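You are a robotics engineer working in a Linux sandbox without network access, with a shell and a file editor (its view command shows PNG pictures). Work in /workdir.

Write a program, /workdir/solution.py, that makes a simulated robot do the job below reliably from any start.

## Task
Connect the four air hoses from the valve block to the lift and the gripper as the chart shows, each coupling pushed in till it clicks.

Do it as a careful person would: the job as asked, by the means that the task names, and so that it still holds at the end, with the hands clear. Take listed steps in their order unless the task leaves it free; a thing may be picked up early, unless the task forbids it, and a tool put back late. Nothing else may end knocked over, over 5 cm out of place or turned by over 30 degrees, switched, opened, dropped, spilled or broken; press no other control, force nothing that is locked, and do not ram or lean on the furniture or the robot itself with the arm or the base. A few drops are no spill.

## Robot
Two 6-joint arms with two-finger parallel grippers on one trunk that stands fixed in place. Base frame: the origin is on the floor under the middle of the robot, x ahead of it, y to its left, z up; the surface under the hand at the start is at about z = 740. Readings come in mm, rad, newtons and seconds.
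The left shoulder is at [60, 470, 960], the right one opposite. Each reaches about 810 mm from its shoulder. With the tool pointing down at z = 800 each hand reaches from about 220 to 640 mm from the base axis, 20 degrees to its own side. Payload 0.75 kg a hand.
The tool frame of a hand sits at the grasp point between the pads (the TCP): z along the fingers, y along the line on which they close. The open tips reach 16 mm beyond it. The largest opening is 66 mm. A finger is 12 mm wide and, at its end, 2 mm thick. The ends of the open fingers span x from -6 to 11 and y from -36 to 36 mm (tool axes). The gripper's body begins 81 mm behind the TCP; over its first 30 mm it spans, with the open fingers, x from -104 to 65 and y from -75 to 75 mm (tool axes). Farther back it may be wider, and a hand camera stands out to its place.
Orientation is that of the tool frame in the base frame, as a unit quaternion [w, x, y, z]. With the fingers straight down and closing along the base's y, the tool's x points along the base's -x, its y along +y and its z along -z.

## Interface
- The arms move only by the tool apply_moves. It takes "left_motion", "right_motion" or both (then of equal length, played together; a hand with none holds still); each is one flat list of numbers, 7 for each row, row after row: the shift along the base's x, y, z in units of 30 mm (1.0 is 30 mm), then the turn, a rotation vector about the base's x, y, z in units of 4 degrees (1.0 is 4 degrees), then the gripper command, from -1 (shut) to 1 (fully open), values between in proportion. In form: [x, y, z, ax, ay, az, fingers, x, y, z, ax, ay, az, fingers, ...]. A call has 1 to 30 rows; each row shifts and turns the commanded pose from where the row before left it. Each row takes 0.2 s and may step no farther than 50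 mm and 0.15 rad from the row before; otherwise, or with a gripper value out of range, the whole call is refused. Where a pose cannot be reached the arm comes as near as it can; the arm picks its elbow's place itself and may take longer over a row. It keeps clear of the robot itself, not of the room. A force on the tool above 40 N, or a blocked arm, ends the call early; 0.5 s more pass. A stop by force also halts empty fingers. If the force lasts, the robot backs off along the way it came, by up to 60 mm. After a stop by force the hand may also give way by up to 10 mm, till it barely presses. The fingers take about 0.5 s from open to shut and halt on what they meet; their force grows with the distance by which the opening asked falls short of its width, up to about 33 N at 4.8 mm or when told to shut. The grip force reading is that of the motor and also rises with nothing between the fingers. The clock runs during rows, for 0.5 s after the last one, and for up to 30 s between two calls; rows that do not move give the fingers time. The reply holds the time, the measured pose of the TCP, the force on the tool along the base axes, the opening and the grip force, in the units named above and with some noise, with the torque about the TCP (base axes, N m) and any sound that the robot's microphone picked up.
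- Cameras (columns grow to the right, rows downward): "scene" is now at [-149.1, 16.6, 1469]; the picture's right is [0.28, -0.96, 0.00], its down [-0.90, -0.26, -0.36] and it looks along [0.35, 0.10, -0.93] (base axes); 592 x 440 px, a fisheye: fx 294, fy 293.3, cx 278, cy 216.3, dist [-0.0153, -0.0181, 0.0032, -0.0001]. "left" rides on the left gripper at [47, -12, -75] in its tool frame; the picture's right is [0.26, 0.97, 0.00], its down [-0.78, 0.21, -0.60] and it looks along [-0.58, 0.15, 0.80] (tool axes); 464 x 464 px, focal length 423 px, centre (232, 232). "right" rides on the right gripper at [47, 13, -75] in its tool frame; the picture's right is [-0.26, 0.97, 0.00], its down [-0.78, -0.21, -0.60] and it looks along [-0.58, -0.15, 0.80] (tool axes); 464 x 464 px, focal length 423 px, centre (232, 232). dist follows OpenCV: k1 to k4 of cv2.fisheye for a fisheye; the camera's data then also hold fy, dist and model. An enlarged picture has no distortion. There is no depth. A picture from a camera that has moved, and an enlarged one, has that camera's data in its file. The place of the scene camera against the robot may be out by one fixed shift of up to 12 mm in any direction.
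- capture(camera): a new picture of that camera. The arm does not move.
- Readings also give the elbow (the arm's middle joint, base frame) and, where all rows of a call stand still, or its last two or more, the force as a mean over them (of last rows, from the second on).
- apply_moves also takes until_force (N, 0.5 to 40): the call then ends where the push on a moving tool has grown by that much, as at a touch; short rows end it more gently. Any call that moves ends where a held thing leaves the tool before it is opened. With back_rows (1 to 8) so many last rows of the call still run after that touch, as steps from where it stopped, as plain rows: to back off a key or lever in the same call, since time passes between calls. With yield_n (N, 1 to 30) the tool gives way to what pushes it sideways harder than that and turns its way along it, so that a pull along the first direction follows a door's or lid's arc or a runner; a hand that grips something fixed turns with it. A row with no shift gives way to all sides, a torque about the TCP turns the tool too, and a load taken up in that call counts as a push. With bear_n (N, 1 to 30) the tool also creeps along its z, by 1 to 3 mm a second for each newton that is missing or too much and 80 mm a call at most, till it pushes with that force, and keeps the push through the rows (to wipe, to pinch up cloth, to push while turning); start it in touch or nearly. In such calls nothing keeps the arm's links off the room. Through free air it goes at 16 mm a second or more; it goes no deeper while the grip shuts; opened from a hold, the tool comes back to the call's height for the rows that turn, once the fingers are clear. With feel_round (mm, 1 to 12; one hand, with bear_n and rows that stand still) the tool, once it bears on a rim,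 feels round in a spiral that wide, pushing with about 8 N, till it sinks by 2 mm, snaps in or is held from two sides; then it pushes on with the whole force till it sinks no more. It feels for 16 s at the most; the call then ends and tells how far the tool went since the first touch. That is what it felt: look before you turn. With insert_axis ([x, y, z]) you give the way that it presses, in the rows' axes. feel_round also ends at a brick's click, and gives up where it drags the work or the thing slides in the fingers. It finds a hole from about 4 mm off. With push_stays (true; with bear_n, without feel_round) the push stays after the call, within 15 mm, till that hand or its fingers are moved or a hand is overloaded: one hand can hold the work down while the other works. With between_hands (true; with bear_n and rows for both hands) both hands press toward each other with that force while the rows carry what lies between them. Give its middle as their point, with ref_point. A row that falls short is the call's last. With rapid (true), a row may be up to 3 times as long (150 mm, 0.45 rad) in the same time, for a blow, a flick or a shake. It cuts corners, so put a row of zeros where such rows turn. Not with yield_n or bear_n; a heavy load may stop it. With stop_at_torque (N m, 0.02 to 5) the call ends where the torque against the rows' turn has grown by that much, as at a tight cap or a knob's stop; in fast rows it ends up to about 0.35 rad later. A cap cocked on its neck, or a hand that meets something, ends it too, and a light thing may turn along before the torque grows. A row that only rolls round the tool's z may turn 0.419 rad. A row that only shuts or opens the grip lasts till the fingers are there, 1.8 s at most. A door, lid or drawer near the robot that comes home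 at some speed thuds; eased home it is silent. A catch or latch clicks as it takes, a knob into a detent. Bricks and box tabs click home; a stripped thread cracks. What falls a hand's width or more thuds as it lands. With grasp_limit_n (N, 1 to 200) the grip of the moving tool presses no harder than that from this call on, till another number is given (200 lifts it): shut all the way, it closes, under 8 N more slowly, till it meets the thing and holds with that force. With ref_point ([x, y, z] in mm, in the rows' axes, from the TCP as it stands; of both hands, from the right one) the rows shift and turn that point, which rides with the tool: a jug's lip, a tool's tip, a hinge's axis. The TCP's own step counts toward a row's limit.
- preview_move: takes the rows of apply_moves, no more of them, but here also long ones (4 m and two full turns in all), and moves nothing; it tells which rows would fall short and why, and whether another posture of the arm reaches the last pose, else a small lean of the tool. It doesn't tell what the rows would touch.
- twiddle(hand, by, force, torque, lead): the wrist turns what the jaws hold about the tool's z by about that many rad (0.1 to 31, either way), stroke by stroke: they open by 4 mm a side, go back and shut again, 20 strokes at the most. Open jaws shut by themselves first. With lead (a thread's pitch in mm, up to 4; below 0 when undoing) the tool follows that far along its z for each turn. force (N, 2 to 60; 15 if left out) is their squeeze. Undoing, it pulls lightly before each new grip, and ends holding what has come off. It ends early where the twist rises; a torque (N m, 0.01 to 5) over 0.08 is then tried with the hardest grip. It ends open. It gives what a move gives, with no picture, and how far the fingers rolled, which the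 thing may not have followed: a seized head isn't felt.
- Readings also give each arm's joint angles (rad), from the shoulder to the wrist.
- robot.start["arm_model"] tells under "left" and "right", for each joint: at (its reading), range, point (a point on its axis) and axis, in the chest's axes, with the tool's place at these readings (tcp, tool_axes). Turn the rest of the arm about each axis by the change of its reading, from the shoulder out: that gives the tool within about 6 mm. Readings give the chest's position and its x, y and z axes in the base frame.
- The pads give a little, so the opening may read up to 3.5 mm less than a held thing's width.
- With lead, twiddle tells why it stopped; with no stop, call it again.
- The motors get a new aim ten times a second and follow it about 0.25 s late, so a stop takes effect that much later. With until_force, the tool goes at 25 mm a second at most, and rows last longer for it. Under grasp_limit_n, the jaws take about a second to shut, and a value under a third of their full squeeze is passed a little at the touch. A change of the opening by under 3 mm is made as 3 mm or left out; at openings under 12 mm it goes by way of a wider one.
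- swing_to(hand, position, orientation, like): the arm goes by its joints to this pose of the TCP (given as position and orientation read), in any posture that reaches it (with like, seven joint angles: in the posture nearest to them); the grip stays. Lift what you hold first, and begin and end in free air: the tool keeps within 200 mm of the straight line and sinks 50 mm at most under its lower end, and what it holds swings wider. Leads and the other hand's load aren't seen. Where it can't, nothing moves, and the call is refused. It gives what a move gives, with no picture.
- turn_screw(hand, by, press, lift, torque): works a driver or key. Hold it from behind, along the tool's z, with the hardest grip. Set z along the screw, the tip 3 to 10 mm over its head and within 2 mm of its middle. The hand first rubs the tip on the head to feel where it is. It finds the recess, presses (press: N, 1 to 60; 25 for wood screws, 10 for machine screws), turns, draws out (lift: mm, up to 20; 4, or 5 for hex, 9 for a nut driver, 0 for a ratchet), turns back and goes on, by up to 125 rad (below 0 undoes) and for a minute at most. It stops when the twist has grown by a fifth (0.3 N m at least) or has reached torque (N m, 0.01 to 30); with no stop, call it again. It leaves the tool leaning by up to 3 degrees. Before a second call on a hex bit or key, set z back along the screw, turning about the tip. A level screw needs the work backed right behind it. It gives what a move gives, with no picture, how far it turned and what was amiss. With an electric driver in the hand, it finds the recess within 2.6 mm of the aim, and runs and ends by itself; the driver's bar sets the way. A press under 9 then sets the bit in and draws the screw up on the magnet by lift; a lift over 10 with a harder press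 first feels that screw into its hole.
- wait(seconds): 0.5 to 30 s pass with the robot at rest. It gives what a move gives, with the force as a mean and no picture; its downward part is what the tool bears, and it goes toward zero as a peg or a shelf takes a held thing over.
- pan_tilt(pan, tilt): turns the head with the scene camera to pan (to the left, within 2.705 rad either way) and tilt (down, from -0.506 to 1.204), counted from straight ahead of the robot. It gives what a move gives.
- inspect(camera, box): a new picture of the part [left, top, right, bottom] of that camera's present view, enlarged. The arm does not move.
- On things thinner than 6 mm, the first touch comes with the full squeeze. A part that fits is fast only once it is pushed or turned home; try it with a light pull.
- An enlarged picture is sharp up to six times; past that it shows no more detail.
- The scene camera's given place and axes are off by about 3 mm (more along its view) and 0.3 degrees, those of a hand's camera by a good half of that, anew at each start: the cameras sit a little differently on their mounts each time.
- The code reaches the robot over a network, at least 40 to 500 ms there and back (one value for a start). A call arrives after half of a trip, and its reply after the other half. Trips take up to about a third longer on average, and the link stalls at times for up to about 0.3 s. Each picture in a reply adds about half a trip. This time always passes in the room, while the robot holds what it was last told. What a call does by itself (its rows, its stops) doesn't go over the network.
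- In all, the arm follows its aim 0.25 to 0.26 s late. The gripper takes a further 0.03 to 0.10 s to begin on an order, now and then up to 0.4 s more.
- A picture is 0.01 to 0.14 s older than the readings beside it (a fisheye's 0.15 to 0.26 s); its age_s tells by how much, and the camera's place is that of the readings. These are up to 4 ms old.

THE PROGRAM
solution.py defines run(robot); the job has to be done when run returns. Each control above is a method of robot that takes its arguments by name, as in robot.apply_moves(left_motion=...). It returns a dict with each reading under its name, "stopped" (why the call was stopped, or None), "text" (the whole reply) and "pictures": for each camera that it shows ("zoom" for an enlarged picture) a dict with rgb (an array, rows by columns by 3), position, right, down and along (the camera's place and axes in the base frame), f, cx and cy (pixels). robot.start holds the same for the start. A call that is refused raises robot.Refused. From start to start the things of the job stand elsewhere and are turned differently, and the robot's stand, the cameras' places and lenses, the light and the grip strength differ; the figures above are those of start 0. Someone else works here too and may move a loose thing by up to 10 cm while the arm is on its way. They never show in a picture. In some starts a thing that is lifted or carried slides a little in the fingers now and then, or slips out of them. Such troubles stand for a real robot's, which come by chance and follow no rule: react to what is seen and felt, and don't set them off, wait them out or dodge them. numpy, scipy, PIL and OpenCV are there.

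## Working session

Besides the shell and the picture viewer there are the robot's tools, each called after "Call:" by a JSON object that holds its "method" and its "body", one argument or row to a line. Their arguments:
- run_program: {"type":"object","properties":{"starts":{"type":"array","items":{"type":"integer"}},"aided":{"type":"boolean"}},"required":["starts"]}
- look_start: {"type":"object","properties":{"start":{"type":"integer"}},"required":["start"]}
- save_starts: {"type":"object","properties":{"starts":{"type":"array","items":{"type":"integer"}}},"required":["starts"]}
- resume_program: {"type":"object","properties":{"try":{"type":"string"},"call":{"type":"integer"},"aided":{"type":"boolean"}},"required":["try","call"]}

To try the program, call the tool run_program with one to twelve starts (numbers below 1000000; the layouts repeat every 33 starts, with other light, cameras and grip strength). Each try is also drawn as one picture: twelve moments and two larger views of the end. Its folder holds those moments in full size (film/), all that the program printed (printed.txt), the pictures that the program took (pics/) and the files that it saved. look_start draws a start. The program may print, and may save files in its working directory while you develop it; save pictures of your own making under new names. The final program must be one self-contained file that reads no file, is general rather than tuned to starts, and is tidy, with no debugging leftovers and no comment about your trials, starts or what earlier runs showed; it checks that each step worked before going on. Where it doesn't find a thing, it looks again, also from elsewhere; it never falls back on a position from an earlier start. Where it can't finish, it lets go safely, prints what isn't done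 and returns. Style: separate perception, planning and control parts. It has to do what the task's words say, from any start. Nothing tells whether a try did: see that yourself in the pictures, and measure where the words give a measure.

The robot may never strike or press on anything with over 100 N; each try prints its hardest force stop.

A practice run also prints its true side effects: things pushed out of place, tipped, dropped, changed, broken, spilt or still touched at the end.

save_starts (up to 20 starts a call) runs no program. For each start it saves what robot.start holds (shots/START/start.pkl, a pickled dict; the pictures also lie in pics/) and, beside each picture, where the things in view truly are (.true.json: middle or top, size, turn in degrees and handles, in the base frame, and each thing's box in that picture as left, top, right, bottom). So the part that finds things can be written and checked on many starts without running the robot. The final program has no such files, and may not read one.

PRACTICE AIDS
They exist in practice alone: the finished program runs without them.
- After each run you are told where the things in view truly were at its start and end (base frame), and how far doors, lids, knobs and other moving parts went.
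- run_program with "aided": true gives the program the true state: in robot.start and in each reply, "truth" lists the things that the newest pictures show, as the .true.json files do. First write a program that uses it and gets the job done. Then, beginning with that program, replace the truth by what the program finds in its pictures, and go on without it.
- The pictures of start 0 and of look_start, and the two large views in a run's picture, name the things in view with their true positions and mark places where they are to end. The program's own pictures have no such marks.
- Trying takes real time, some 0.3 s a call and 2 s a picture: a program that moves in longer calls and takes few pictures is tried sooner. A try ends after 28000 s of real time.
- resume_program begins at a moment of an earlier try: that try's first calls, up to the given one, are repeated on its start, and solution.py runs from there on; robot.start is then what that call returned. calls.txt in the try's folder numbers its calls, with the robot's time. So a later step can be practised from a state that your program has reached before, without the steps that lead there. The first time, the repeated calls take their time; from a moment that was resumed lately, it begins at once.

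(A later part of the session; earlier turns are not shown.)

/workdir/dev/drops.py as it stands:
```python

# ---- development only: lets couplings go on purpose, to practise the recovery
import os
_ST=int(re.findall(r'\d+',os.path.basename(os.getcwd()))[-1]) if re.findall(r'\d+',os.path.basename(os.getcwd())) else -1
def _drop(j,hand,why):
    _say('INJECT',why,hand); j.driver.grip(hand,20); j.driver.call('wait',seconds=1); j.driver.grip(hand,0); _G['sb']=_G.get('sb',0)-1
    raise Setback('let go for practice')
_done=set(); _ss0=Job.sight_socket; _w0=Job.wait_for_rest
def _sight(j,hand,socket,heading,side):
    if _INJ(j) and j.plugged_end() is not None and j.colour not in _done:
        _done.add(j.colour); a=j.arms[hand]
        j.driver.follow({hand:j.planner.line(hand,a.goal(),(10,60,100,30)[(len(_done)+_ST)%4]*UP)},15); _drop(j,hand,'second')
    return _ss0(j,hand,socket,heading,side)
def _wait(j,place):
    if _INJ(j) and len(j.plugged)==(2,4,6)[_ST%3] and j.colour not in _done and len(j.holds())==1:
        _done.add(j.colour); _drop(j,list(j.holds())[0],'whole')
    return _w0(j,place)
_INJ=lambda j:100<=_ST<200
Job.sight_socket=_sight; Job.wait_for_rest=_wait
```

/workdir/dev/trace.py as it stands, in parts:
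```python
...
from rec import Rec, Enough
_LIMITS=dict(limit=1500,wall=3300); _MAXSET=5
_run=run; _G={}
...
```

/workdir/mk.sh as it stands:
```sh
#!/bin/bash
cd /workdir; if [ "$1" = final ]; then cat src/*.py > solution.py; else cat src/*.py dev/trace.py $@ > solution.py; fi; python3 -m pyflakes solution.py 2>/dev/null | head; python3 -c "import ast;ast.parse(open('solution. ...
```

```bash
cd /workdir && cat src/e_plan.py
```

```text
# ======================================================================================
# Planning: obstacles
# ======================================================================================

ROBOT_STAND = Box(np.array([-120.0, 0.0, 533.0]), np.eye(3), [300, 700, 300])
FINGERTIP = np.array([4.5, 0.0, 16.0])
ARCH_HEIGHT = 160.0                 # of plugged hoses over the bench
TRAVEL_HEIGHT = 210.0               # of the TCP over the bench
HOVER_HEIGHT = 125.0                # of a nipple over its socket
TETHER = HOSE_LENGTH - 60           # the farthest that a hose's two ends are carried apart
RELEASE_OPENING = 26.0
MOST_FOLD = 2.55                    # of the elbow; beyond it the hand may meet its own arm
PLUG_TILTS = np.array([35, 28, 21]) * DEG
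OTHER_TILTS = np.array([45, 10, -10, -30, 65, 85, -55]) * DEG
HOPELESS = 100.0                    # the cost of what can't be done


class Setback(Exception):
    """A step didn't work; the job goes on from whatever state that left."""


def shortfall(value, wanted):
    return max(0.0, 1 - value / wanted)


@functools.lru_cache(None)
def hand_spheres(hand, opening):
    """Spheres (x, y, z, radius) that enclose a hand, in the tool's frame."""
    finger = [((1, 8), 2, 13, 3), ((-2, 8), 4.5, 5, 4.5), ((-4, 9), 7.5, -5, 7), ((-8, 10), 11, -18, 9),
              ((-12, 14), 15, -33, 11), ((-17, 1, 19), 18, -50, 12)]
    side = SIDE[hand]
    return np.array([(x, s * (opening / 2 + y), z, r) for xs, y, z, r in finger for x in xs for s in (1, -1)]
                    + [(x, y, -85, 19) for x in (-13, 13) for y in range(-60, 61, 30)]
                    + [(52, -12 * side, -80, 15), (-92, 10 * side, -113, 22), (-62, 8 * side, -118, 22),
                       (0, 0, -125, 34), (0, 0, -160, 36), (0, 0, -200, 40)], float)


def spheres_apart(a, b):
    return (norm(a[..., :, None, :3] - b[..., None, :, :3]) - a[..., :, None, 3] - b[..., None, :, 3]).min(axis=(-1, -2))


class Room:
    """Boxes that the arms keep off."""

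    def __init__(self, boxes):
        self.boxes = boxes
        self.middles, self.axes, self.halves = (np.array(part, float) for part in zip(*boxes))

    @classmethod
    def around(cls, bench, things=()):
        return cls([ROBOT_STAND, Box(np.array([0, 0, bench - 502]), np.eye(3), [2000, 2000, 500]), *things])

    def with_couplings_in(self, sockets):
        return Room(self.boxes + [Box(socket + 28 * UP, np.eye(3), [8, 8, 28]) for socket in sockets])

    def with_hoses_at(self, sockets, bench):
        return Room(self.boxes + [Box(np.r_[socket[:2], bench], np.eye(3), [90, 110, ARCH_HEIGHT]) for socket in sockets])

    def with_hose_over(self, place):
        return Room(self.boxes + [Box(place + 200 * UP, np.eye(3), [3, 3, 135])])

    def distance(self, points):
        beyond = np.abs(np.einsum("...bi,bij->...bj", points[..., None, :] - self.middles, self.axes)) - self.halves
        return (norm(np.maximum(beyond, 0)) + np.minimum(beyond.max(axis=-1), 0)).min(axis=-1)

    def gaps(self, spheres):
        return self.distance(spheres[..., :3]) - spheres[..., 3]

    def ease(self, spheres):
        """The smallest gap in radii, so that fingertips may come closer than the wrist."""
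        return np.min(self.gaps(spheres) / spheres[..., 3])


# ======================================================================================
# Planning: grasps, insertions and routes
# ======================================================================================

class Grasp(namedtuple("Grasp", "hand inward tilt flip opening cost", defaults=(1, 32, 0))):
    """The fingers cross the hex body in direction `inward`, leaning toward the nipple by `tilt`."""

    def pose(self, coupling):
        axis, sine, cosine = coupling.axis, math.sin(self.tilt), math.cos(self.tilt)
        inward = unit(self.inward - axis * (axis @ self.inward))
        z, x = cosine * inward + sine * axis, self.flip * (cosine * axis - sine * inward)
        axes = np.array([x, np.cross(z, x), z]).T
        return coupling.along(1 + 4 * sine) + (6 - 5.5 * abs(sine)) * inward - axes @ FINGERTIP, axes

    def approach(self, coupling):
        return unit(self.inward + self.pose(coupling)[1][:, 2])

    def swept(self, coupling):
        """Points beside the coupling over which the fingers pass as they shut."""
        closing = self.pose(coupling)[1][:, 1]
        return np.array([coupling.along(s) + side * y * closing
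                         for s in (-6, 1, 8) for y in np.arange(9, self.opening / 2 + 4, 2) for side in (1, -1)])


def ideal_hold(tilt):
    """A coupling in the tool's frame after a grasp that went as planned."""
    coupling = Coupling(np.zeros(3), direction(0))
    return coupling.seen_from(*Grasp(None, -UP, tilt).pose(coupling))


def pluggable(held):
    """Whether a coupling held like this can be pushed home without the fingers meeting the socket."""
    return (held is not None and 12 * DEG < np.arctan2(held.axis[2], held.axis[0]) < 50 * DEG
            and -8 < (FINGERTIP - held.middle) @ held.axis < 9.5)


def upright_pose(held, heading, tip):
    """The tool's pose that stands the held coupling upright with its nipple at `tip`."""
    axes = tool_axes(heading, 55 * DEG)
    axes = turn_between(axes @ held.axis, -UP) @ axes
    return tip - axes @ held.tip, axes


class Planner:
    """Chooses postures and paths; it moves nothing."""

    BULGES = [np.array([swing, -back, fold, 0, 0, 0]) for swing, back, fold in
              [(0, 0, 0), (0, 0.15, 0), (0, 0.3, 0.3), (0, 0.3, 0), (0, -0.2, -0.4), (0.25, 0.1, 0), (-0.25, 0.1, 0),
               (0, 0.5, 0), (0, 0.6, 0.5), (0, 0.3, -0.3)]]

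    def __init__(self, kinematics, mounts):
        self.kinematics, self.mounts = kinematics, mounts
        self.bench, self.room = BENCH_Z, Room.around(BENCH_Z + 100)
        self.airspace = self.room       # the room with the arches of the plugged hoses in it

    def spheres(self, hand, q, opening=12, held=None):
        elbow, wrist, tcp, axes, _ = self.kinematics[hand].chain(q)
        local = hand_spheres(hand, round(opening))
        if held is not None:
            local = np.vstack([local, [*held.along(20), 9]])
        forearm = np.c_[np.linspace(wrist, elbow, 7)[1:], np.full(6, 35)]
        return np.vstack([np.c_[tcp + local[:, :3] @ axes.T, local[:, 3]], forearm])

    def line(self, hand, q, shift):
        """Postures from q on along a straight line, as far as the arm can follow it."""
        path, count = [q], int(norm(shift) / 10) + 1
        while len(path) <= count and (q := self.kinematics[hand].shifted(q, shift / count)) is not None:
            path.append(q)
        return path

    def way_out(self, hand, q, shift=np.zeros(3)):
        """Postures that first move the tool by `shift` and then straight up to the height for travel."""
        path = self.line(hand, q, shift)
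        rise = self.bench + TRAVEL_HEIGHT - self.kinematics[hand].pose(path[-1])[0][2]
        return path + self.line(hand, path[-1], max(rise, 0) * UP)[1:]

    def parked(self, hand):
        side = SIDE[hand]
        return self.kinematics[hand].solve(np.array([300, 520 * side, 1020]), tool_axes(-70 * DEG * side, 10 * DEG))

    def viewpoints(self, hand, target, distance, attitudes):
        """Postures that show the target to a hand's camera, each from a new direction.

        An attitude is the tool's heading, from the arm's own direction outward, and its lean, in degrees."""
        kinematics, (place, mount) = self.kinematics[hand], self.mounts[hand]
        sights = []
        for swing, lean in attitudes:
            axes = tool_axes(heading_of(target - kinematics.shoulder) + SIDE[hand] * swing * DEG, lean * DEG)
            sight = axes @ mount @ unit([0, -0.08, 1])
            local = hand_spheres(hand, 66)
            for far in distance + np.arange(0, 200, 10):
                middles = target - far * sight + (local[:, :3] - place) @ axes.T
                if middles[:, 2].min() > self.bench + 135 and np.min(self.airspace.distance(middles) - local[:, 3]) > 30:
                    break
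            q = kinematics.solve(target - far * sight - axes @ place, axes)
            if q is None or q[2] > MOST_FOLD or any(sight @ earlier > np.cos(22 * DEG) for earlier in sights):
                continue
            in_view = self.room.distance(target - np.arange(60, far, 10)[:, None] * sight).min() > 4
            if in_view and self.room.gaps(self.spheres(hand, q, 66)).min() > 30:
                sights.append(sight)
                yield q

    def insertion(self, hand, held, socket, room, only=None):
        """(cost, heading) of the best way to push the held coupling into the socket; or of one heading `only`."""
        kinematics, stand, best = self.kinematics[hand], Room([ROBOT_STAND]), (HOPELESS, None)
        if not pluggable(held):
            return best
        straight = heading_of(socket - kinematics.shoulder)
        for heading in straight + np.arange(-70, 71, 5) * DEG if only is None else [only]:
            position, axes = upright_pose(held, heading, socket - NIPPLE_LENGTH * UP)
            postures = [kinematics.solve(position + shift, axes, 0.05)
                        for shift in (0, -50 * axes[:, 2], 60 * UP, (HOVER_HEIGHT + NIPPLE_LENGTH) * UP)]
            if any(q is None for q in postures) or np.ptp([q[3] for q in postures]) > 1.5:
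                continue
            spheres = np.array([self.spheres(hand, q, RELEASE_OPENING) for q in postures])
            # The command for a push lies well below the hand, and the robot refuses one inside its stand.
            ease = min(room.ease(spheres), stand.ease(spheres[0] - [0, 0, 35, 0]))
            leeway = min(kinematics.leeway(q) for q in postures)
            if ease > 0.2:
                cost = abs(heading - straight) + 6 * shortfall(ease, 1.2) ** 2 + 6 * shortfall(leeway, 0.35) ** 2
                best = min(best, (cost, heading))
        return best

    def stir(self, hand, held, q):
        """A small level round from posture q and back, which lets a hose slip out from under the held coupling."""
        postures = [self.kinematics[hand].shifted(q, 15 * direction(angle)) for angle in np.arange(0, 360, 60) * DEG]
        return [p for p in postures if p is not None and self.room.ease(self.spheres(hand, p, held=held)) > 0.2] + [q]

    def pairing(self, holds, sockets):
        """The best share-out of the sockets, as (cost, hand, port, heading) for each, the easiest first.

        `holds` gives, for each hand, the ways in which it does or could hold a coupling."""
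        def step(hand, port):
            room = self.room.with_couplings_in(socket for other, socket in sockets.items() if other != port)
            cost, heading = min((self.insertion(hand, held, sockets[port], room) for held in holds[hand]),
                                key=lambda option: option[0])
            return cost, hand, port, heading

        plans = [sorted(map(step, hands, sockets)) for hands in itertools.permutations(holds, len(sockets))]
        return min(plans, key=lambda plan: sum(cost for cost, *_ in plan))

    def prospects(self, hands, sockets, other_holds):
        """What plugging would cost after a grasp, for each hand, tilt and flip."""
        costs = {key: 2 * HOPELESS for key in itertools.product(hands, [*PLUG_TILTS, *OTHER_TILTS], (1, -1))}
        for hand, (rank, tilt) in itertools.product(hands, enumerate(PLUG_TILTS)):
            holds = {hand: [ideal_hold(tilt)]} | ({OTHER[hand]: other_holds} if len(sockets) > 1 else {})
            costs[hand, tilt, 1] = 0.7 * rank + sum(cost for cost, *_ in self.pairing(holds, sockets))
        return costs

    def grasp(self, coupling, prospects, penalty=lambda grasp, coupling: 0.0, reserve=0.1, room=None):
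        """The cheapest grasp on a coupling, or None."""
        best, room = None, room or self.room
        downward = np.cross(coupling.axis, Coupling(coupling.middle, coupling.axis).corner)
        for (hand, tilt, flip), prospect in sorted(prospects.items(), key=lambda item: item[1]):
            if best and best.cost <= prospect:
                break
            kinematics = self.kinematics[hand]
            for roll, opening in itertools.product(np.arange(0, 360, 15) * DEG, (32, 22)):
                grasp = Grasp(hand, turn(roll * coupling.axis) @ downward, tilt, flip, opening)
                position, axes = grasp.pose(coupling)
                q = kinematics.solve(position, axes, reserve)
                before = None if q is None else kinematics.shifted(q, -45 * grasp.approach(coupling), reserve / 2)
                if before is None:
                    continue
                ease = room.ease(np.array([self.spheres(hand, posture, opening) for posture in (q, before)]))
                if ease < 0.3:
                    continue
                cost = (prospect + (opening < 30) * 2 + 6 * shortfall(ease, 1.0) ** 2 + penalty(grasp, coupling)
                        + 5 * shortfall(min(kinematics.leeway(q), kinematics.leeway(before)), 0.35) ** 2
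                        + norm(position - kinematics.shoulder) / 200 + 0.5 * q[4])
                if best is None or cost < best.cost:
                    best = grasp._replace(cost=cost)
        return best

    def dangling(self, hand, held, place):
        """The posture that lets the hose's free end hang at this place, or as near to it as the arm reaches."""
        kinematics = self.kinematics[hand]
        outward = level(place - kinematics.shoulder)
        for share, lean in itertools.product((1, 0.9, 0.8, 0.7, 0.6, 0.5), (40, 48, 60, 75, 90)):
            axes = tool_axes(heading_of(outward), lean * DEG)
            hanging = held.moved(np.zeros(3), axes).dangling_mate().middle
            q = kinematics.solve(place - (1 - share) * outward - hanging, axes)
            if q is not None:
                return q
        raise Setback("no way to hold the hose up")

    def rolled(self, hand, q, angle):
        """Posture q with the hand rolled about its fingers, as far as the wrist allows."""
        kinematics = self.kinematics[hand]
        return np.r_[q[:5], np.clip(q[5] + angle, kinematics.low[5] + 0.1, kinematics.high[5] - 0.1)]

    def escort(self, hand, held, socket, busy):
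        """The posture in which a hand keeps its end near a socket while the other arm takes the postures `busy`."""
        kinematics, options = self.kinematics[hand], []
        others = np.vstack([self.spheres(OTHER[hand], q) for q in busy])
        for swing, radius, lean in itertools.product((0, 25, -25, 50, -50), (220, 180, 140), (30, 10, 50)):
            place = socket + radius * direction(heading_of(kinematics.shoulder - socket) + swing * DEG) + 185 * UP
            axes = tool_axes(heading_of(socket - place), lean * DEG)
            q = kinematics.solve(place - axes @ held.tail, axes)
            if q is not None:
                spheres = self.spheres(hand, q, held=held)
                room = min(spheres_apart(spheres, others), self.room.gaps(spheres).min(), 60)
                options.append((room - abs(swing) / 10 - abs(lean - 30) / 10 - abs(radius - 180) / 20, q))
        if not options or max(score for score, _ in options) < 10:
            raise Setback("no room for the second hand")
        return max(options, key=lambda option: option[0])[1]

    def laying(self, hand, held, anchor, prospects):
        """The posture that lays the held coupling on a free part of the bench within the hose's reach of `anchor`.

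        With `prospects`, only where it can be taken up again in a grasp fit for plugging."""
        steps = np.arange(-240, 241, 30)
        spots = np.array([[anchor[0] + x, anchor[1] + y, self.bench + 10] for x in steps for y in steps
                          if 100 < math.hypot(x, y) < TETHER - 50 and anchor[0] + x > 320])
        inward = unit(UP - held.axis * held.axis[2])
        in_tool = np.array([held.axis, inward, np.cross(held.axis, inward)])
        for spot in sorted(spots, key=lambda s: s[0] / 20 - min(self.room.distance(s + [0, 0, 60]), 65)
                           - min(Room(self.room.boxes[2:]).distance(s), 70)):
            for swing in (0, 40, -40, 80, -80, 120, -120):
                lying = Coupling(spot, direction(heading_of(spot - anchor) + swing * DEG))
                axes = np.array([lying.axis, -UP, np.cross(lying.axis, -UP)]).T @ in_tool
                q = self.kinematics[hand].solve(spot - axes @ held.middle, axes)
                if q is None or self.room.ease(self.spheres(hand, q, 32)) < 0.8:
                    continue
                again = prospects and self.grasp(lying, prospects, reserve=0.25)
                if not prospects or (again and again.cost < HOPELESS):
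                    return q
        raise Setback("no free place to lay the hose down")

    def route(self, starts, goals, openings, holds, anchor=None):
        """Paths for the arms in `goals` that keep off the room and each other and don't stretch the hose.

        `anchor` is the hose's plugged end, if it has one."""
        t = np.linspace(0, 1, 25)[:, None]

        @functools.lru_cache(None)
        def option(hand, index):
            kinematics = self.kinematics[hand]
            path = starts[hand] + t * (goals.get(hand, starts[hand]) - starts[hand])
            path = np.clip(path + (4 * t * (1 - t)) ** 0.7 * self.BULGES[index], kinematics.low, kinematics.high)
            path[1:-1, 2] = np.clip(path[1:-1, 2], kinematics.crank + 0.22, max(MOST_FOLD, *path[[0, -1], 2]))
            spheres = np.array([self.spheres(hand, q, openings[hand], holds.get(hand)) for q in path])
            tails = [holds[hand].moved(*kinematics.pose(q)).tail for q in path] if hand in holds else None
            hoses = min(lack(self.airspace.gaps(spheres).min(axis=1), 20) / 4, 15)
            return path, spheres, max(lack(self.room.gaps(spheres).min(axis=1), 30), hoses), tails

        def lack(margins, wanted):
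            return max(min(wanted, margins[0] - 2, margins[-1] - 2) - margins.min(), 0)

        def trouble(choice):
            (_, left, left_lack, left_tails), (_, right, right_lack, right_tails) = map(option, HANDS, choice)
            ends = [np.array(end) for end in (left_tails, right_tails, anchor) if end is not None]
            stretch = lack(TETHER + 10 - norm(ends[0] - ends[1]), 0) if len(ends) > 1 else 0
            return max(left_lack, right_lack, lack(spheres_apart(left, right), 35), stretch)

        choices = sorted(itertools.product(*(range(len(self.BULGES) if hand in goals else 1) for hand in HANDS)), key=sum)
        best = next((choice for choice in choices if trouble(choice) == 0), None) or min(choices, key=trouble)
        if trouble(best) > 18:
            raise Setback("no clear way for the arms")
        return {hand: option(hand, index)[0] for hand, index in zip(HANDS, best) if hand in goals}
```

```bash
cd /workdir && cat dev/rec.py && sed -i 's/_LIMITS=dict(limit=1500,wall=3300); _MAXSET=5/_LIMITS=dict(limit=2000,wall=3900); _MAXSET=6/' dev/trace.py && ./mk.sh dev/drops.py
```

```text
"""Development only: records the calls of a try."""
import pickle, time, numpy as np
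np.set_printoptions(precision=2, suppress=True, linewidth=200)
class Enough(BaseException): pass
class Rec:
    def __init__(s,robot,limit=1200,wall=1800):
        s.r=robot; s.start=robot.start; s.Refused=robot.Refused; s.log=[]; s.last=robot.start; s.tag=''; s.n=0; s.npic=0
        s.limit=robot.start['time_s']+limit; s.t0=time.time(); s.wall=wall
    def __getattr__(s,name):
        def call(**kw):
            if s.last['time_s']>s.limit or time.time()-s.t0>s.wall or s.n>1200: raise Enough()
            r=getattr(s.r,name)(**kw); s.n+=1
            if name in('capture','inspect'):
                c=kw['camera']; s.npic+=1; p=r['pictures'][c if name=='capture' else 'zoom']
                s.log.append(dict(kind='pic',n=s.n,c=c,tag=s.tag,box=kw.get('box'),pic={k:v for k,v in p.items() if k!='rgb'},truth=r.get('truth'),r={k:v for k,v in s.last.items() if k not in('pictures','truth','text')}))
            else:
                if 'time_s' in r: s.last=r
                s.log.append(dict(kind=name,n=s.n,kw=kw,tag=s.tag,r={k:v for k,v in r.items() if k not in('pictures',)}))
                extra=[l for l in r['text'].split('\n') if not l.startswith(('time_s','left_','right_','chest','head','stops so far','left joints','right joints'))]
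                if extra: s.say('   !',*extra)
            return r
        return call
    def save(s): pickle.dump(s.log,open('log.pkl','wb'))
```

```bash
cd /workdir && sed -i 's/s.n>1200/s.n>1600/' dev/rec.py && ls runs | tail -3 && ls runs/024* | head -20
```

```text
024_start28
024_start32
024_start4
runs/024_start1:
cal.pkl
calls.txt
film
film.png
log.pkl
pics
printed.txt
solution.py
trace.txt

runs/024_start12:
cal.pkl
calls.txt
film
film.png
log.pkl
pics
printed.txt
solution.py
```

Call:
{"method": "run_program", "body": {
  "starts": [12,19,21,27,32,4,102,104,105,106,108,109],
  "aided": true
}}

```text
start 12: the program ran to its end; ended at 1542 s after 760 calls; force stops 0; side effects: none; picture: runs/025_start12/film.png
truly, at the start (base frame, mm): yellow hose middle [523.0, 340.0, 743.0]; yellow coupling middle [417.0, 377.0, 746.0], turned -96.0 degrees; yellow coupling middle [412.0, 325.0, 746.0], turned -96.0 degrees; green hose middle [514.0, -360.0, 744.0]; green coupling middle [434.0, -284.0, 746.0], turned -114.0 degrees; green coupling middle [404.0, -329.0, 746.0], turned -121.0 degrees; blue hose middle [430.0, 272.0, 743.0]; blue coupling middle [319.0, 288.0, 746.0], turned -84.0 degrees; blue coupling middle [324.0, 236.0, 746.0], turned -84.0 degrees; red hose middle [533.0, -360.0, 745.0]; red coupling middle [422.0, -378.0, 746.0], turned -68.0 degrees; red coupling middle [444.0, -427.0, 746.0], turned -65.0 degrees
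truly, at the end (base frame, mm): yellow hose middle [447.0, 98.0, 837.0]; yellow coupling middle [389.0, 56.0, 808.0], turned -26.0 degrees; yellow coupling middle [534.0, 35.0, 808.0], turned 112.0 degrees; green hose middle [500.0, 72.0, 831.0]; green coupling middle [534.0, -15.0, 808.0], turned 64.0 degrees; green coupling middle [389.0, 112.0, 808.0], turned -12.0 degrees; blue hose middle [425.0, -80.0, 871.0]; blue coupling middle [534.0, -65.0, 808.0], turned 175.0 degrees; red hose middle [484.0, -75.0, 818.0]; red coupling middle [534.0, -115.0, 808.0], turned -57.0 degrees
blue hose: stopped in row 14 (left hand): the arm was blocked; the commanded pose is now the measured one
yellow hose: no coupling lies within reach
yellow hose: no coupling lies within reach
yellow hose: no coupling lies within reach
All four hoses are connected.

start 19: the program ran to its end; ended at 720 s after 354 calls; force stops 0; side effects: none; picture: runs/025_start19/film.png
truly, at the start (base frame, mm): yellow hose middle [450.0, 430.0, 743.0]; yellow coupling middle [338.0, 432.0, 746.0], turned -78.0 degrees; yellow coupling middle [349.0, 381.0, 746.0], turned -78.0 degrees; green hose middle [362.0, -246.0, 743.0]; green coupling middle [249.0, -243.0, 746.0], turned -62.0 degrees; green coupling middle [273.0, -289.0, 746.0], turned -62.0 degrees; blue hose middle [361.0, 245.0, 743.0]; blue coupling middle [249.0, 242.0, 746.0], turned -75.0 degrees; blue coupling middle [262.0, 192.0, 746.0], turned -75.0 degrees; red hose middle [448.0, -489.0, 743.0]; red coupling middle [356.0, -426.0, 746.0], turned -111.0 degrees; red coupling middle [337.0, -474.0, 746.0], turned -111.0 degrees; hose chart middle [641.0, 87.0, 873.0], turned -77.0 degrees
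truly, at the end (base frame, mm): yellow hose middle [445.0, 31.0, 825.0]; yellow coupling middle [484.0, 35.0, 808.0], turned -133.0 degrees; green hose middle [434.0, 74.0, 847.0]; green coupling middle [339.0, 112.0, 808.0], turned 157.0 degrees; green coupling middle [484.0, -15.0, 808.0], turned -42.0 degrees; blue hose middle [427.0, -110.0, 825.0]; blue coupling middle [484.0, -65.0, 808.0], turned -121.0 degrees; blue coupling middle [339.0, -164.0, 808.0], turned 83.0 degrees; red hose middle [443.0, -81.0, 821.0]; red coupling middle [339.0, -108.0, 808.0], turned 149.0 degrees; red coupling middle [484.0, -115.0, 808.0], turned -58.0 degrees
All four hoses are connected.

start 21: the program ran to its end; ended at 1302 s after 675 calls; force stops 0; side effects: none; picture: runs/025_start21/film.png
truly, at the start (base frame, mm): yellow hose middle [340.0, 285.0, 743.0]; yellow coupling middle [234.0, 249.0, 746.0], turned -84.0 degrees; green hose middle [461.0, -373.0, 743.0]; green coupling middle [363.0, -351.0, 746.0], turned -95.0 degrees; green coupling middle [358.0, -403.0, 746.0], turned -95.0 degrees; blue hose middle [316.0, 187.0, 743.0]; red hose middle [322.0, -444.0, 743.0]; hose chart middle [623.0, -191.0, 873.0], turned -93.0 degrees
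truly, at the end (base frame, mm): yellow hose middle [357.0, -57.0, 821.0]; yellow coupling middle [289.0, 6.0, 808.0], turned 86.0 degrees; yellow coupling middle [434.0, -15.0, 808.0], turned 164.0 degrees; green hose middle [393.0, 7.0, 820.0]; green coupling middle [289.0, 62.0, 808.0], turned 83.0 degrees; green coupling middle [434.0, -65.0, 808.0], turned -83.0 degrees; blue hose middle [371.0, -187.0, 894.0]; blue coupling middle [434.0, -115.0, 808.0], turned -138.0 degrees; red hose middle [389.0, -126.0, 822.0]; red coupling middle [434.0, -165.0, 808.0], turned -59.0 degrees
All four hoses are connected.

start 27: the program ran to its end; ended at 1285 s after 622 calls; force stops 0; side effects: none; picture: runs/025_start27/film.png
truly, at the start (base frame, mm): yellow hose middle [439.0, 345.0, 743.0]; yellow coupling middle [349.0, 412.0, 746.0], turned -113.0 degrees; yellow coupling middle [329.0, 364.0, 746.0], turned -113.0 degrees; green hose middle [390.0, -262.0, 743.0]; green coupling middle [278.0, -273.0, 746.0], turned -70.0 degrees; green coupling middle [299.0, -330.0, 746.0], turned -67.0 degrees; blue hose middle [340.0, 278.0, 743.0]; blue coupling middle [231.0, 301.0, 746.0], turned -88.0 degrees; blue coupling middle [232.0, 249.0, 746.0], turned -88.0 degrees; red hose middle [306.0, -338.0, 743.0]; hose chart middle [655.0, -49.0, 873.0], turned -91.0 degrees
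truly, at the end (base frame, mm): yellow hose middle [371.0, 31.0, 812.0]; yellow coupling middle [434.0, 35.0, 808.0], turned -153.0 degrees; green hose middle [398.0, 68.0, 825.0]; green coupling middle [289.0, 112.0, 808.0], turned 142.0 degrees; green coupling middle [434.0, -15.0, 808.0], turned -78.0 degrees; blue hose middle [389.0, -141.0, 818.0]; blue coupling middle [434.0, -65.0, 808.0], turned -167.0 degrees; blue coupling middle [289.0, -164.0, 808.0], turned 38.0 degrees; red hose middle [368.0, -52.0, 835.0]; red coupling middle [434.0, -115.0, 808.0], turned -24.0 degrees; red coupling middle [289.0, -108.0, 808.0], turned 130.0 degrees
All four hoses are connected.

start 32: the program ran to its end; ended at 745 s after 357 calls; force stops 3, the hardest at 40 N; side effects: air blue hose a is still touched; picture: runs/025_start32/film.png
truly, at the start (base frame, mm): yellow hose middle [529.0, 264.0, 743.0]; yellow coupling middle [418.0, 277.0, 746.0], turned -84.0 degrees; yellow coupling middle [424.0, 226.0, 746.0], turned -84.0 degrees; green hose middle [403.0, -365.0, 743.0]; green coupling middle [293.0, -331.0, 746.0], turned -82.0 degrees; green coupling middle [301.0, -382.0, 746.0], turned -82.0 degrees; blue hose middle [475.0, 149.0, 743.0]; blue coupling middle [365.0, 126.0, 746.0], turned -65.0 degrees; blue coupling middle [387.0, 79.0, 746.0], turned -65.0 degrees; red hose middle [561.0, -601.0, 743.0]; red coupling middle [468.0, -539.0, 746.0], turned -110.0 degrees; red coupling middle [450.0, -588.0, 746.0], turned -110.0 degrees; hose chart middle [691.0, -192.0, 873.0], turned -94.0 degrees
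truly, at the end (base frame, mm): yellow hose middle [529.0, 264.0, 743.0]; yellow coupling middle [424.0, 226.0, 746.0], turned -84.0 degrees; green hose middle [403.0, -365.0, 743.0]; green coupling middle [293.0, -331.0, 746.0], turned -82.0 degrees; green coupling middle [301.0, -382.0, 746.0], turned -82.0 degrees; blue hose middle [378.0, -157.0, 899.0]; blue coupling middle [309.0, -87.0, 953.0], turned -155.0 degrees; blue coupling middle [389.0, -264.0, 808.0], turned 73.0 degrees; red hose middle [466.0, -154.0, 830.0]; red coupling middle [533.0, -215.0, 808.0], turned -45.0 degrees; red coupling middle [389.0, -208.0, 808.0], turned 168.0 degrees; hose chart middle [691.0, -192.0, 873.0], turned -94.0 degrees
red hose: a pose was out of reach
red hose: stopped in row 7 (left hand): the force on the tool passed its limit at 40 N (the readings are from after the stop); the commanded pose is now the measured one
red hose: stopped in row 7 (left hand): the force on the tool passed its limit at 40 N (the readings are from after the stop); the commanded pose is now the measured one
red hose: stopped in row 8 (left hand): the force on the tool passed its limit at 40 N (the readings are from after the stop); the commanded pose is now the measured one
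red hose: stopped in row 9 (left hand): the held thing left the tool; the commanded pose is now the measured one
red hose: the coupling has shifted in the fingers
cut off by the development guard

start 4: the program ran to its end; ended at 938 s after 387 calls; force stops 0; side effects: none; picture: runs/025_start4/film.png
truly, at the start (base frame, mm): yellow hose middle [450.0, 277.0, 743.0]; yellow coupling middle [354.0, 334.0, 746.0], turned -107.0 degrees; yellow coupling middle [338.0, 284.0, 746.0], turned -107.0 degrees; green hose middle [371.0, -168.0, 743.0]; green coupling middle [262.0, -143.0, 746.0], turned -90.0 degrees; green coupling middle [262.0, -195.0, 746.0], turned -90.0 degrees; blue hose middle [357.0, 373.0, 746.0]; blue coupling middle [247.0, 355.0, 746.0], turned -65.0 degrees; blue coupling middle [269.0, 308.0, 746.0], turned -65.0 degrees; red hose middle [363.0, -309.0, 743.0]; red coupling middle [252.0, -305.0, 746.0], turned -79.0 degrees; red coupling middle [262.0, -356.0, 746.0], turned -79.0 degrees; hose chart middle [687.0, 150.0, 873.0], turned -101.0 degrees
truly, at the end (base frame, mm): yellow hose middle [374.0, 105.0, 815.0]; yellow coupling middle [289.0, 156.0, 808.0], turned 68.0 degrees; yellow coupling middle [434.0, 135.0, 808.0], turned -147.0 degrees; green hose middle [396.0, 168.0, 822.0]; green coupling middle [289.0, 212.0, 808.0], turned 142.0 degrees; green coupling middle [434.0, 85.0, 808.0], turned -57.0 degrees; blue hose middle [396.0, -30.0, 816.0]; blue coupling middle [434.0, 35.0, 808.0], turned -103.0 degrees; blue coupling middle [289.0, -64.0, 808.0], turned 91.0 degrees; red hose middle [384.0, 22.0, 823.0]; red coupling middle [434.0, -15.0, 808.0], turned -17.0 degrees; yellow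 agar plate middle [389.0, -857.0, 754.0], turned -77.0 degrees; blue-capped pot middle [479.0, -857.0, 781.0], turned -90.0 degrees
All four hoses are connected.

start 102: the program ran to its end; ended at 2002 s after 812 calls; force stops 0; side effects: none; picture: runs/025_start102/film.png
truly, at the start (base frame, mm): yellow hose middle [495.0, 457.0, 743.0]; yellow coupling middle [385.0, 481.0, 746.0], turned -89.0 degrees; yellow coupling middle [386.0, 429.0, 746.0], turned -89.0 degrees; green hose middle [477.0, -220.0, 743.0]; green coupling middle [369.0, -192.0, 746.0], turned -91.0 degrees; green coupling middle [367.0, -244.0, 746.0], turned -91.0 degrees; blue hose middle [399.0, 249.0, 743.0]; blue coupling middle [319.0, 328.0, 746.0], turned -121.0 degrees; blue coupling middle [292.0, 283.0, 746.0], turned -121.0 degrees; red hose middle [511.0, -339.0, 743.0]; red coupling middle [399.0, -335.0, 746.0], turned -79.0 degrees; red coupling middle [409.0, -386.0, 746.0], turned -79.0 degrees
truly, at the end (base frame, mm): yellow hose middle [428.0, 43.0, 801.0]; yellow coupling middle [339.0, 106.0, 808.0], turned 1.0 degrees; green hose middle [453.0, 136.0, 837.0]; green coupling middle [339.0, 162.0, 808.0], turned -142.0 degrees; green coupling middle [484.0, 35.0, 808.0], turned -40.0 degrees; blue hose middle [399.0, 249.0, 743.0]; blue coupling middle [319.0, 328.0, 746.0], turned -121.0 degrees; blue coupling middle [292.0, 283.0, 746.0], turned -121.0 degrees; red hose middle [413.0, -38.0, 879.0]; red coupling middle [456.0, -65.0, 786.0], turned -165.0 degrees; red coupling middle [339.0, -58.0, 808.0], turned -164.0 degrees; box of air fittings middle [824.0, 460.0, 770.0], turned -94.0 degrees
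yellow hose: let go for practice
yellow hose: no coupling lies within reach
yellow hose: no coupling lies within reach
yellow hose: the coupling isn't where it was
yellow hose: no coupling lies within reach
green hose: no coupling lies within reach
green hose: let go for practice
red hose: let go for practice
red hose: no coupling lies within reach
cut off by the development guard

start 104: the program ran to its end; ended at 1599 s after 770 calls; force stops 1, the hardest at 42 N; side effects: air green hose is still touched; picture: runs/025_start104/film.png
truly, at the start (base frame, mm): yellow hose middle [463.0, 312.0, 743.0]; yellow coupling middle [365.0, 366.0, 746.0], turned -105.0 degrees; yellow coupling middle [351.0, 316.0, 746.0], turned -105.0 degrees; green hose middle [446.0, -306.0, 743.0]; green coupling middle [335.0, -319.0, 746.0], turned -70.0 degrees; green coupling middle [353.0, -367.0, 746.0], turned -70.0 degrees; blue hose middle [490.0, 184.0, 743.0]; blue coupling middle [381.0, 208.0, 746.0], turned -89.0 degrees; blue coupling middle [382.0, 156.0, 746.0], turned -89.0 degrees; red hose middle [405.0, -538.0, 743.0]; red coupling middle [315.0, -473.0, 746.0], turned -112.0 degrees; red coupling middle [295.0, -521.0, 746.0], turned -112.0 degrees; notebook middle [749.0, -540.0, 746.0], turned -96.0 degrees; hose chart middle [750.0, -61.0, 873.0], turned -86.0 degrees
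truly, at the end (base frame, mm): yellow hose middle [463.0, 312.0, 743.0]; yellow coupling middle [365.0, 366.0, 746.0], turned -105.0 degrees; yellow coupling middle [351.0, 316.0, 746.0], turned -105.0 degrees; green hose middle [442.0, -26.0, 801.0]; green coupling middle [484.0, -65.0, 808.0], turned 170.0 degrees; green coupling middle [382.0, -41.0, 746.0], turned 38.0 degrees; blue hose middle [398.0, -150.0, 889.0]; blue coupling middle [339.0, -214.0, 808.0], turned 178.0 degrees; blue coupling middle [484.0, -115.0, 808.0], turned -161.0 degrees; red hose middle [408.0, -234.0, 837.0]; red coupling middle [484.0, -165.0, 809.0], turned 180.0 degrees; red coupling middle [339.0, -158.0, 809.0], turned 154.0 degrees; hose chart middle [750.0, -61.0, 873.0], turned -86.0 degrees
red hose: let go for practice
red hose: stopped in row 18 (right hand): the force on the tool passed its limit at 42 N (the readings are from after the stop); the commanded pose is now the measured one
blue hose: let go for practice
yellow hose: no coupling lies within reach
yellow hose: no coupling lies within reach
yellow hose: no coupling lies within reach
yellow hose: no coupling lies within reach
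yellow hose: no coupling lies within reach
green hose: let go for practice
cut off by the development guard

start 105: the program ran to its end; ended at 1053 s after 529 calls; force stops 0; side effects: none; picture: runs/025_start105/film.png
truly, at the start (base frame, mm): yellow hose middle [515.0, 454.0, 743.0]; yellow coupling middle [403.0, 459.0, 746.0], turned -79.0 degrees; yellow coupling middle [413.0, 408.0, 746.0], turned -79.0 degrees; green hose middle [472.0, -312.0, 743.0]; green coupling middle [386.0, -240.0, 746.0], turned -117.0 degrees; green coupling middle [363.0, -287.0, 746.0], turned -117.0 degrees; blue hose middle [490.0, 262.0, 743.0]; blue coupling middle [422.0, 270.0, 746.0], turned -100.0 degrees; blue coupling middle [413.0, 218.0, 746.0], turned -100.0 degrees; red hose middle [430.0, -424.0, 743.0]; red coupling middle [350.0, -346.0, 746.0], turned -121.0 degrees; red coupling middle [323.0, -391.0, 746.0], turned -121.0 degrees; hose chart middle [641.0, 123.0, 873.0], turned -81.0 degrees
truly, at the end (base frame, mm): yellow hose middle [459.0, 119.0, 816.0]; yellow coupling middle [533.0, 205.0, 762.0], turned 154.0 degrees; green hose middle [441.0, 122.0, 811.0]; green coupling middle [339.0, 163.0, 808.0], turned 150.0 degrees; green coupling middle [489.0, 21.0, 794.0], turned 26.0 degrees; blue hose middle [490.0, 262.0, 743.0]; blue coupling middle [413.0, 218.0, 746.0], turned -100.0 degrees; red hose middle [430.0, -424.0, 743.0]; red coupling middle [350.0, -346.0, 746.0], turned -121.0 degrees; red coupling middle [323.0, -391.0, 746.0], turned -121.0 degrees; notebook middle [749.0, -440.0, 746.0], turned -96.0 degrees; yellow agar plate middle [439.0, -907.0, 754.0], turned -77.0 degrees
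yellow hose: let go for practice
yellow hose: no coupling lies within reach
yellow hose: no coupling lies within reach
yellow hose: no coupling lies within reach
yellow hose: no coupling lies within reach
yellow hose: no coupling lies within reach
green hose: let go for practice
green hose: no coupling lies within reach
cut off by the development guard

start 106: the program ran to its end; ended at 1823 s after 873 calls; force stops 0; side effects: none; picture: runs/025_start106/film.png
truly, at the start (base frame, mm): yellow hose middle [471.0, 380.0, 743.0]; yellow coupling middle [368.0, 336.0, 746.0], turned -54.0 degrees; yellow coupling middle [399.0, 294.0, 746.0], turned -54.0 degrees; green hose middle [338.0, -306.0, 743.0]; green coupling middle [233.0, -345.0, 746.0], turned -57.0 degrees; green coupling middle [262.0, -388.0, 746.0], turned -57.0 degrees; blue hose middle [341.0, 189.0, 743.0]; red hose middle [437.0, -495.0, 743.0]; red coupling middle [347.0, -427.0, 746.0], turned -114.0 degrees; red coupling middle [327.0, -475.0, 746.0], turned -114.0 degrees; hose chart middle [624.0, 46.0, 873.0], turned -80.0 degrees
truly, at the end (base frame, mm): yellow hose middle [363.0, -5.0, 842.0]; yellow coupling middle [383.0, 16.0, 747.0], turned -3.0 degrees; yellow coupling middle [434.0, -15.0, 808.0], turned -29.0 degrees; green hose middle [338.0, -306.0, 743.0]; green coupling middle [233.0, -345.0, 746.0], turned -57.0 degrees; green coupling middle [262.0, -388.0, 746.0], turned -57.0 degrees; blue hose middle [389.0, -189.0, 808.0]; blue coupling middle [442.0, -101.0, 796.0], turned 161.0 degrees; blue coupling middle [289.0, -214.0, 808.0], turned 46.0 degrees; red hose middle [366.0, -133.0, 812.0]; red coupling middle [289.0, -158.0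, 808.0], turned 145.0 degrees; red coupling middle [434.0, -165.0, 808.0], turned 96.0 degrees; notebook middle [699.0, -540.0, 746.0], turned -96.0 degrees
red hose: let go for practice
blue hose: let go for practice
blue hose: no coupling lies within reach
blue hose: no coupling lies within reach
blue hose: no coupling lies within reach
yellow hose: let go for practice
yellow hose: no coupling lies within reach
yellow hose: no coupling lies within reach
yellow hose: no coupling lies within reach
cut off by the development guard

start 108: the program ran to its end; ended at 1235 s after 593 calls; force stops 0; side effects: none; picture: runs/025_start108/film.png
truly, at the start (base frame, mm): yellow hose middle [422.0, 267.0, 743.0]; yellow coupling middle [327.0, 209.0, 746.0], turned -72.0 degrees; green hose middle [513.0, -334.0, 743.0]; green coupling middle [409.0, -375.0, 746.0], turned -55.0 degrees; green coupling middle [438.0, -418.0, 746.0], turned -55.0 degrees; blue hose middle [408.0, 106.0, 743.0]; blue coupling middle [308.0, 154.0, 746.0], turned -102.0 degrees; blue coupling middle [297.0, 103.0, 746.0], turned -102.0 degrees; red hose middle [380.0, -475.0, 743.0]; red coupling middle [270.0, -455.0, 746.0], turned -87.0 degrees; red coupling middle [273.0, -507.0, 746.0], turned -87.0 degrees; hose chart middle [723.0, -6.0, 873.0], turned -83.0 degrees
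truly, at the end (base frame, mm): yellow hose middle [408.0, -95.0, 806.0]; yellow coupling middle [339.0, -44.0, 808.0], turned 109.0 degrees; yellow coupling middle [484.0, -65.0, 808.0], turned 149.0 degrees; green hose middle [435.0, -38.0, 818.0]; green coupling middle [339.0, 12.0, 808.0], turned 67.0 degrees; green coupling middle [484.0, -115.0, 808.0], turned -87.0 degrees; blue hose middle [442.0, -229.0, 820.0]; blue coupling middle [484.0, -165.0, 808.0], turned -66.0 degrees; red hose middle [393.0, -252.0, 821.0]; red coupling middle [484.0, -215.0, 808.0], turned 76.0 degrees
red hose: let go for practice
red hose: the coupling isn't where it was
blue hose: let go for practice
yellow hose: let go for practice
green hose: let go for practice
All four hoses are connected.

start 109: the program ran to its end; ended at 1180 s after 544 calls; force stops 0; side effects: none; picture: runs/025_start109/film.png
truly, at the start (base frame, mm): yellow hose middle [430.0, 322.0, 743.0]; yellow coupling middle [352.0, 402.0, 746.0], turned -123.0 degrees; yellow coupling middle [324.0, 359.0, 746.0], turned -123.0 degrees; green hose middle [419.0, -309.0, 743.0]; green coupling middle [323.0, -252.0, 746.0], turned -108.0 degrees; green coupling middle [307.0, -301.0, 746.0], turned -108.0 degrees; blue hose middle [563.0, 242.0, 743.0]; blue coupling middle [453.0, 217.0, 746.0], turned -64.0 degrees; blue coupling middle [476.0, 171.0, 746.0], turned -64.0 degrees; red hose middle [525.0, -444.0, 743.0]; red coupling middle [431.0, -383.0, 746.0], turned -109.0 degrees
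truly, at the end (base frame, mm): yellow hose middle [506.0, 52.0, 813.0]; yellow coupling middle [389.0, 106.0, 808.0], turned -26.0 degrees; green hose middle [495.0, 116.0, 811.0]; green coupling middle [389.0, 162.0, 808.0], turned 163.0 degrees; green coupling middle [534.0, 11.0, 790.0], turned 37.0 degrees; blue hose middle [563.0, 242.0, 743.0]; blue coupling middle [453.0, 217.0, 746.0], turned -64.0 degrees; blue coupling middle [476.0, 171.0, 746.0], turned -64.0 degrees; red hose middle [525.0, -444.0, 743.0]; red coupling middle [431.0, -383.0, 746.0], turned -109.0 degrees; red coupling middle [414.0, -432.0, 746.0], turned -109.0 degrees; notebook middle [799.0, -440.0, 746.0], turned -96.0 degrees
yellow hose: let go for practice
yellow hose: no coupling lies within reach
yellow hose: no coupling lies within reach
yellow hose: no coupling lies within reach
yellow hose: no coupling lies within reach
green hose: let go for practice
green hose: no coupling lies within reach
green hose: no coupling lies within reach
cut off by the development guard
```

```bash
cd /workdir && cp -r src tmp/src_025 && cat tr.sh sb.sh && ./sb.sh 025 32 1 30 30
```

```text
#!/bin/bash
# tr.sh run start from to [all]
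f=/workdir/runs/$1_start$2/trace.txt
if [ -z "$5" ]; then g="bear\|settle\|let_go\|wait_for\|26.00\|creep\|heard\|find_socket"; else g=XXXX; fi
awk -v a=${3:-0} -v b=${4:-99999} '$1>=a && $1<=b' $f | grep -v "$g" | sed 's/  */ /g; s/trim.*//; s/\.0\b//g; s/^ //; s/\[ /[/g' | cut -c1-170 | head -${N:-45}
#!/bin/bash
# sb.sh run start k before after [all]: trace round the k-th setback
a=$(grep SETBACK /workdir/runs/$1_start$2/trace.txt | awk -v k=$3 'NR==k{print $1}'); /workdir/tr.sh $1 $2 $((a-$4)) $((a+$5)) $6 | cut -c1-${W:-150}
66 152.8 p29 grip left 0 -> 12.10 miss[-0.4 -0.4 -1.5]
68 154.5 p30 check_hold left -> C[1.4 -0.2 11.8][0.83 0. 0.56] tilt33.9 along4.9 tip[23.8 -0.2 26.9]
69 154.5 p31 check_hold right -> C[2.8 0.4 13.1][0.83 -0. 0.56] tilt34.2 along3 tip[25.1 0.3 28.3]
69 154.5 p31 plug left (gripper 0) -0.95
74 169.5 p32 check_hold left -> C[1.6 -0.2 11.8][0.83 0. 0.56] tilt33.8 along4.7 tip[24. -0.2 26.8]
81 183.6 p33 feel_begin
84 188 p33 feel_for_bore True
90 195.8 p34 check_hold left -> C[1. -0.2 11.8][0.78 -0. 0.62] tilt38.4 along5.4 tip[22.2 -0.3 28.5]
92 199.1 p34 ! left hand out of reach, approached as far as the arm can: row 2 (row 2: joint 2 at its end (1 is at the shoulder); short by 4 mm and 0.
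92 199.1 p34 SETBACK a pose was out of reach
92 199.1 p34 recover 
94 202.1 p34 ! stopped in row 7 (left hand): the force on the tool passed its limit at 40 N (the readings are from after the stop); the commanded pose
94 202.1 p34 SETBACK stopped in row 7 (left hand): the force on the tool passed its limit at 40 N (the readings are from after the stop); the commande
94 202.1 p34 recover 
96 204.9 p34 ! stopped in row 7 (left hand): the force on the tool passed its limit at 40 N (the readings are from after the stop); the commanded pose
96 204.9 p34 SETBACK stopped in row 7 (left hand): the force on the tool passed its limit at 40 N (the readings are from after the stop); the commande
96 204.9 p34 recover 
98 208 p34 ! stopped in row 8 (left hand): the force on the tool passed its limit at 40 N (the readings are from after the stop); the commanded pose i
98 208 p34 SETBACK stopped in row 8 (left hand): the force on the tool passed its limit at 40 N (the readings are from after the stop); the commanded 
98 208 p34 recover 
100 211.5 p34 ! stopped in row 9 (left hand): the held thing left the tool; the commanded pose is now the measured one
100 211.5 p34 SETBACK stopped in row 9 (left hand): the held thing left the tool; the commanded pose is now the measured one
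100 211.5 p34 recover 
107 229.2 p34 take_other_end right
```

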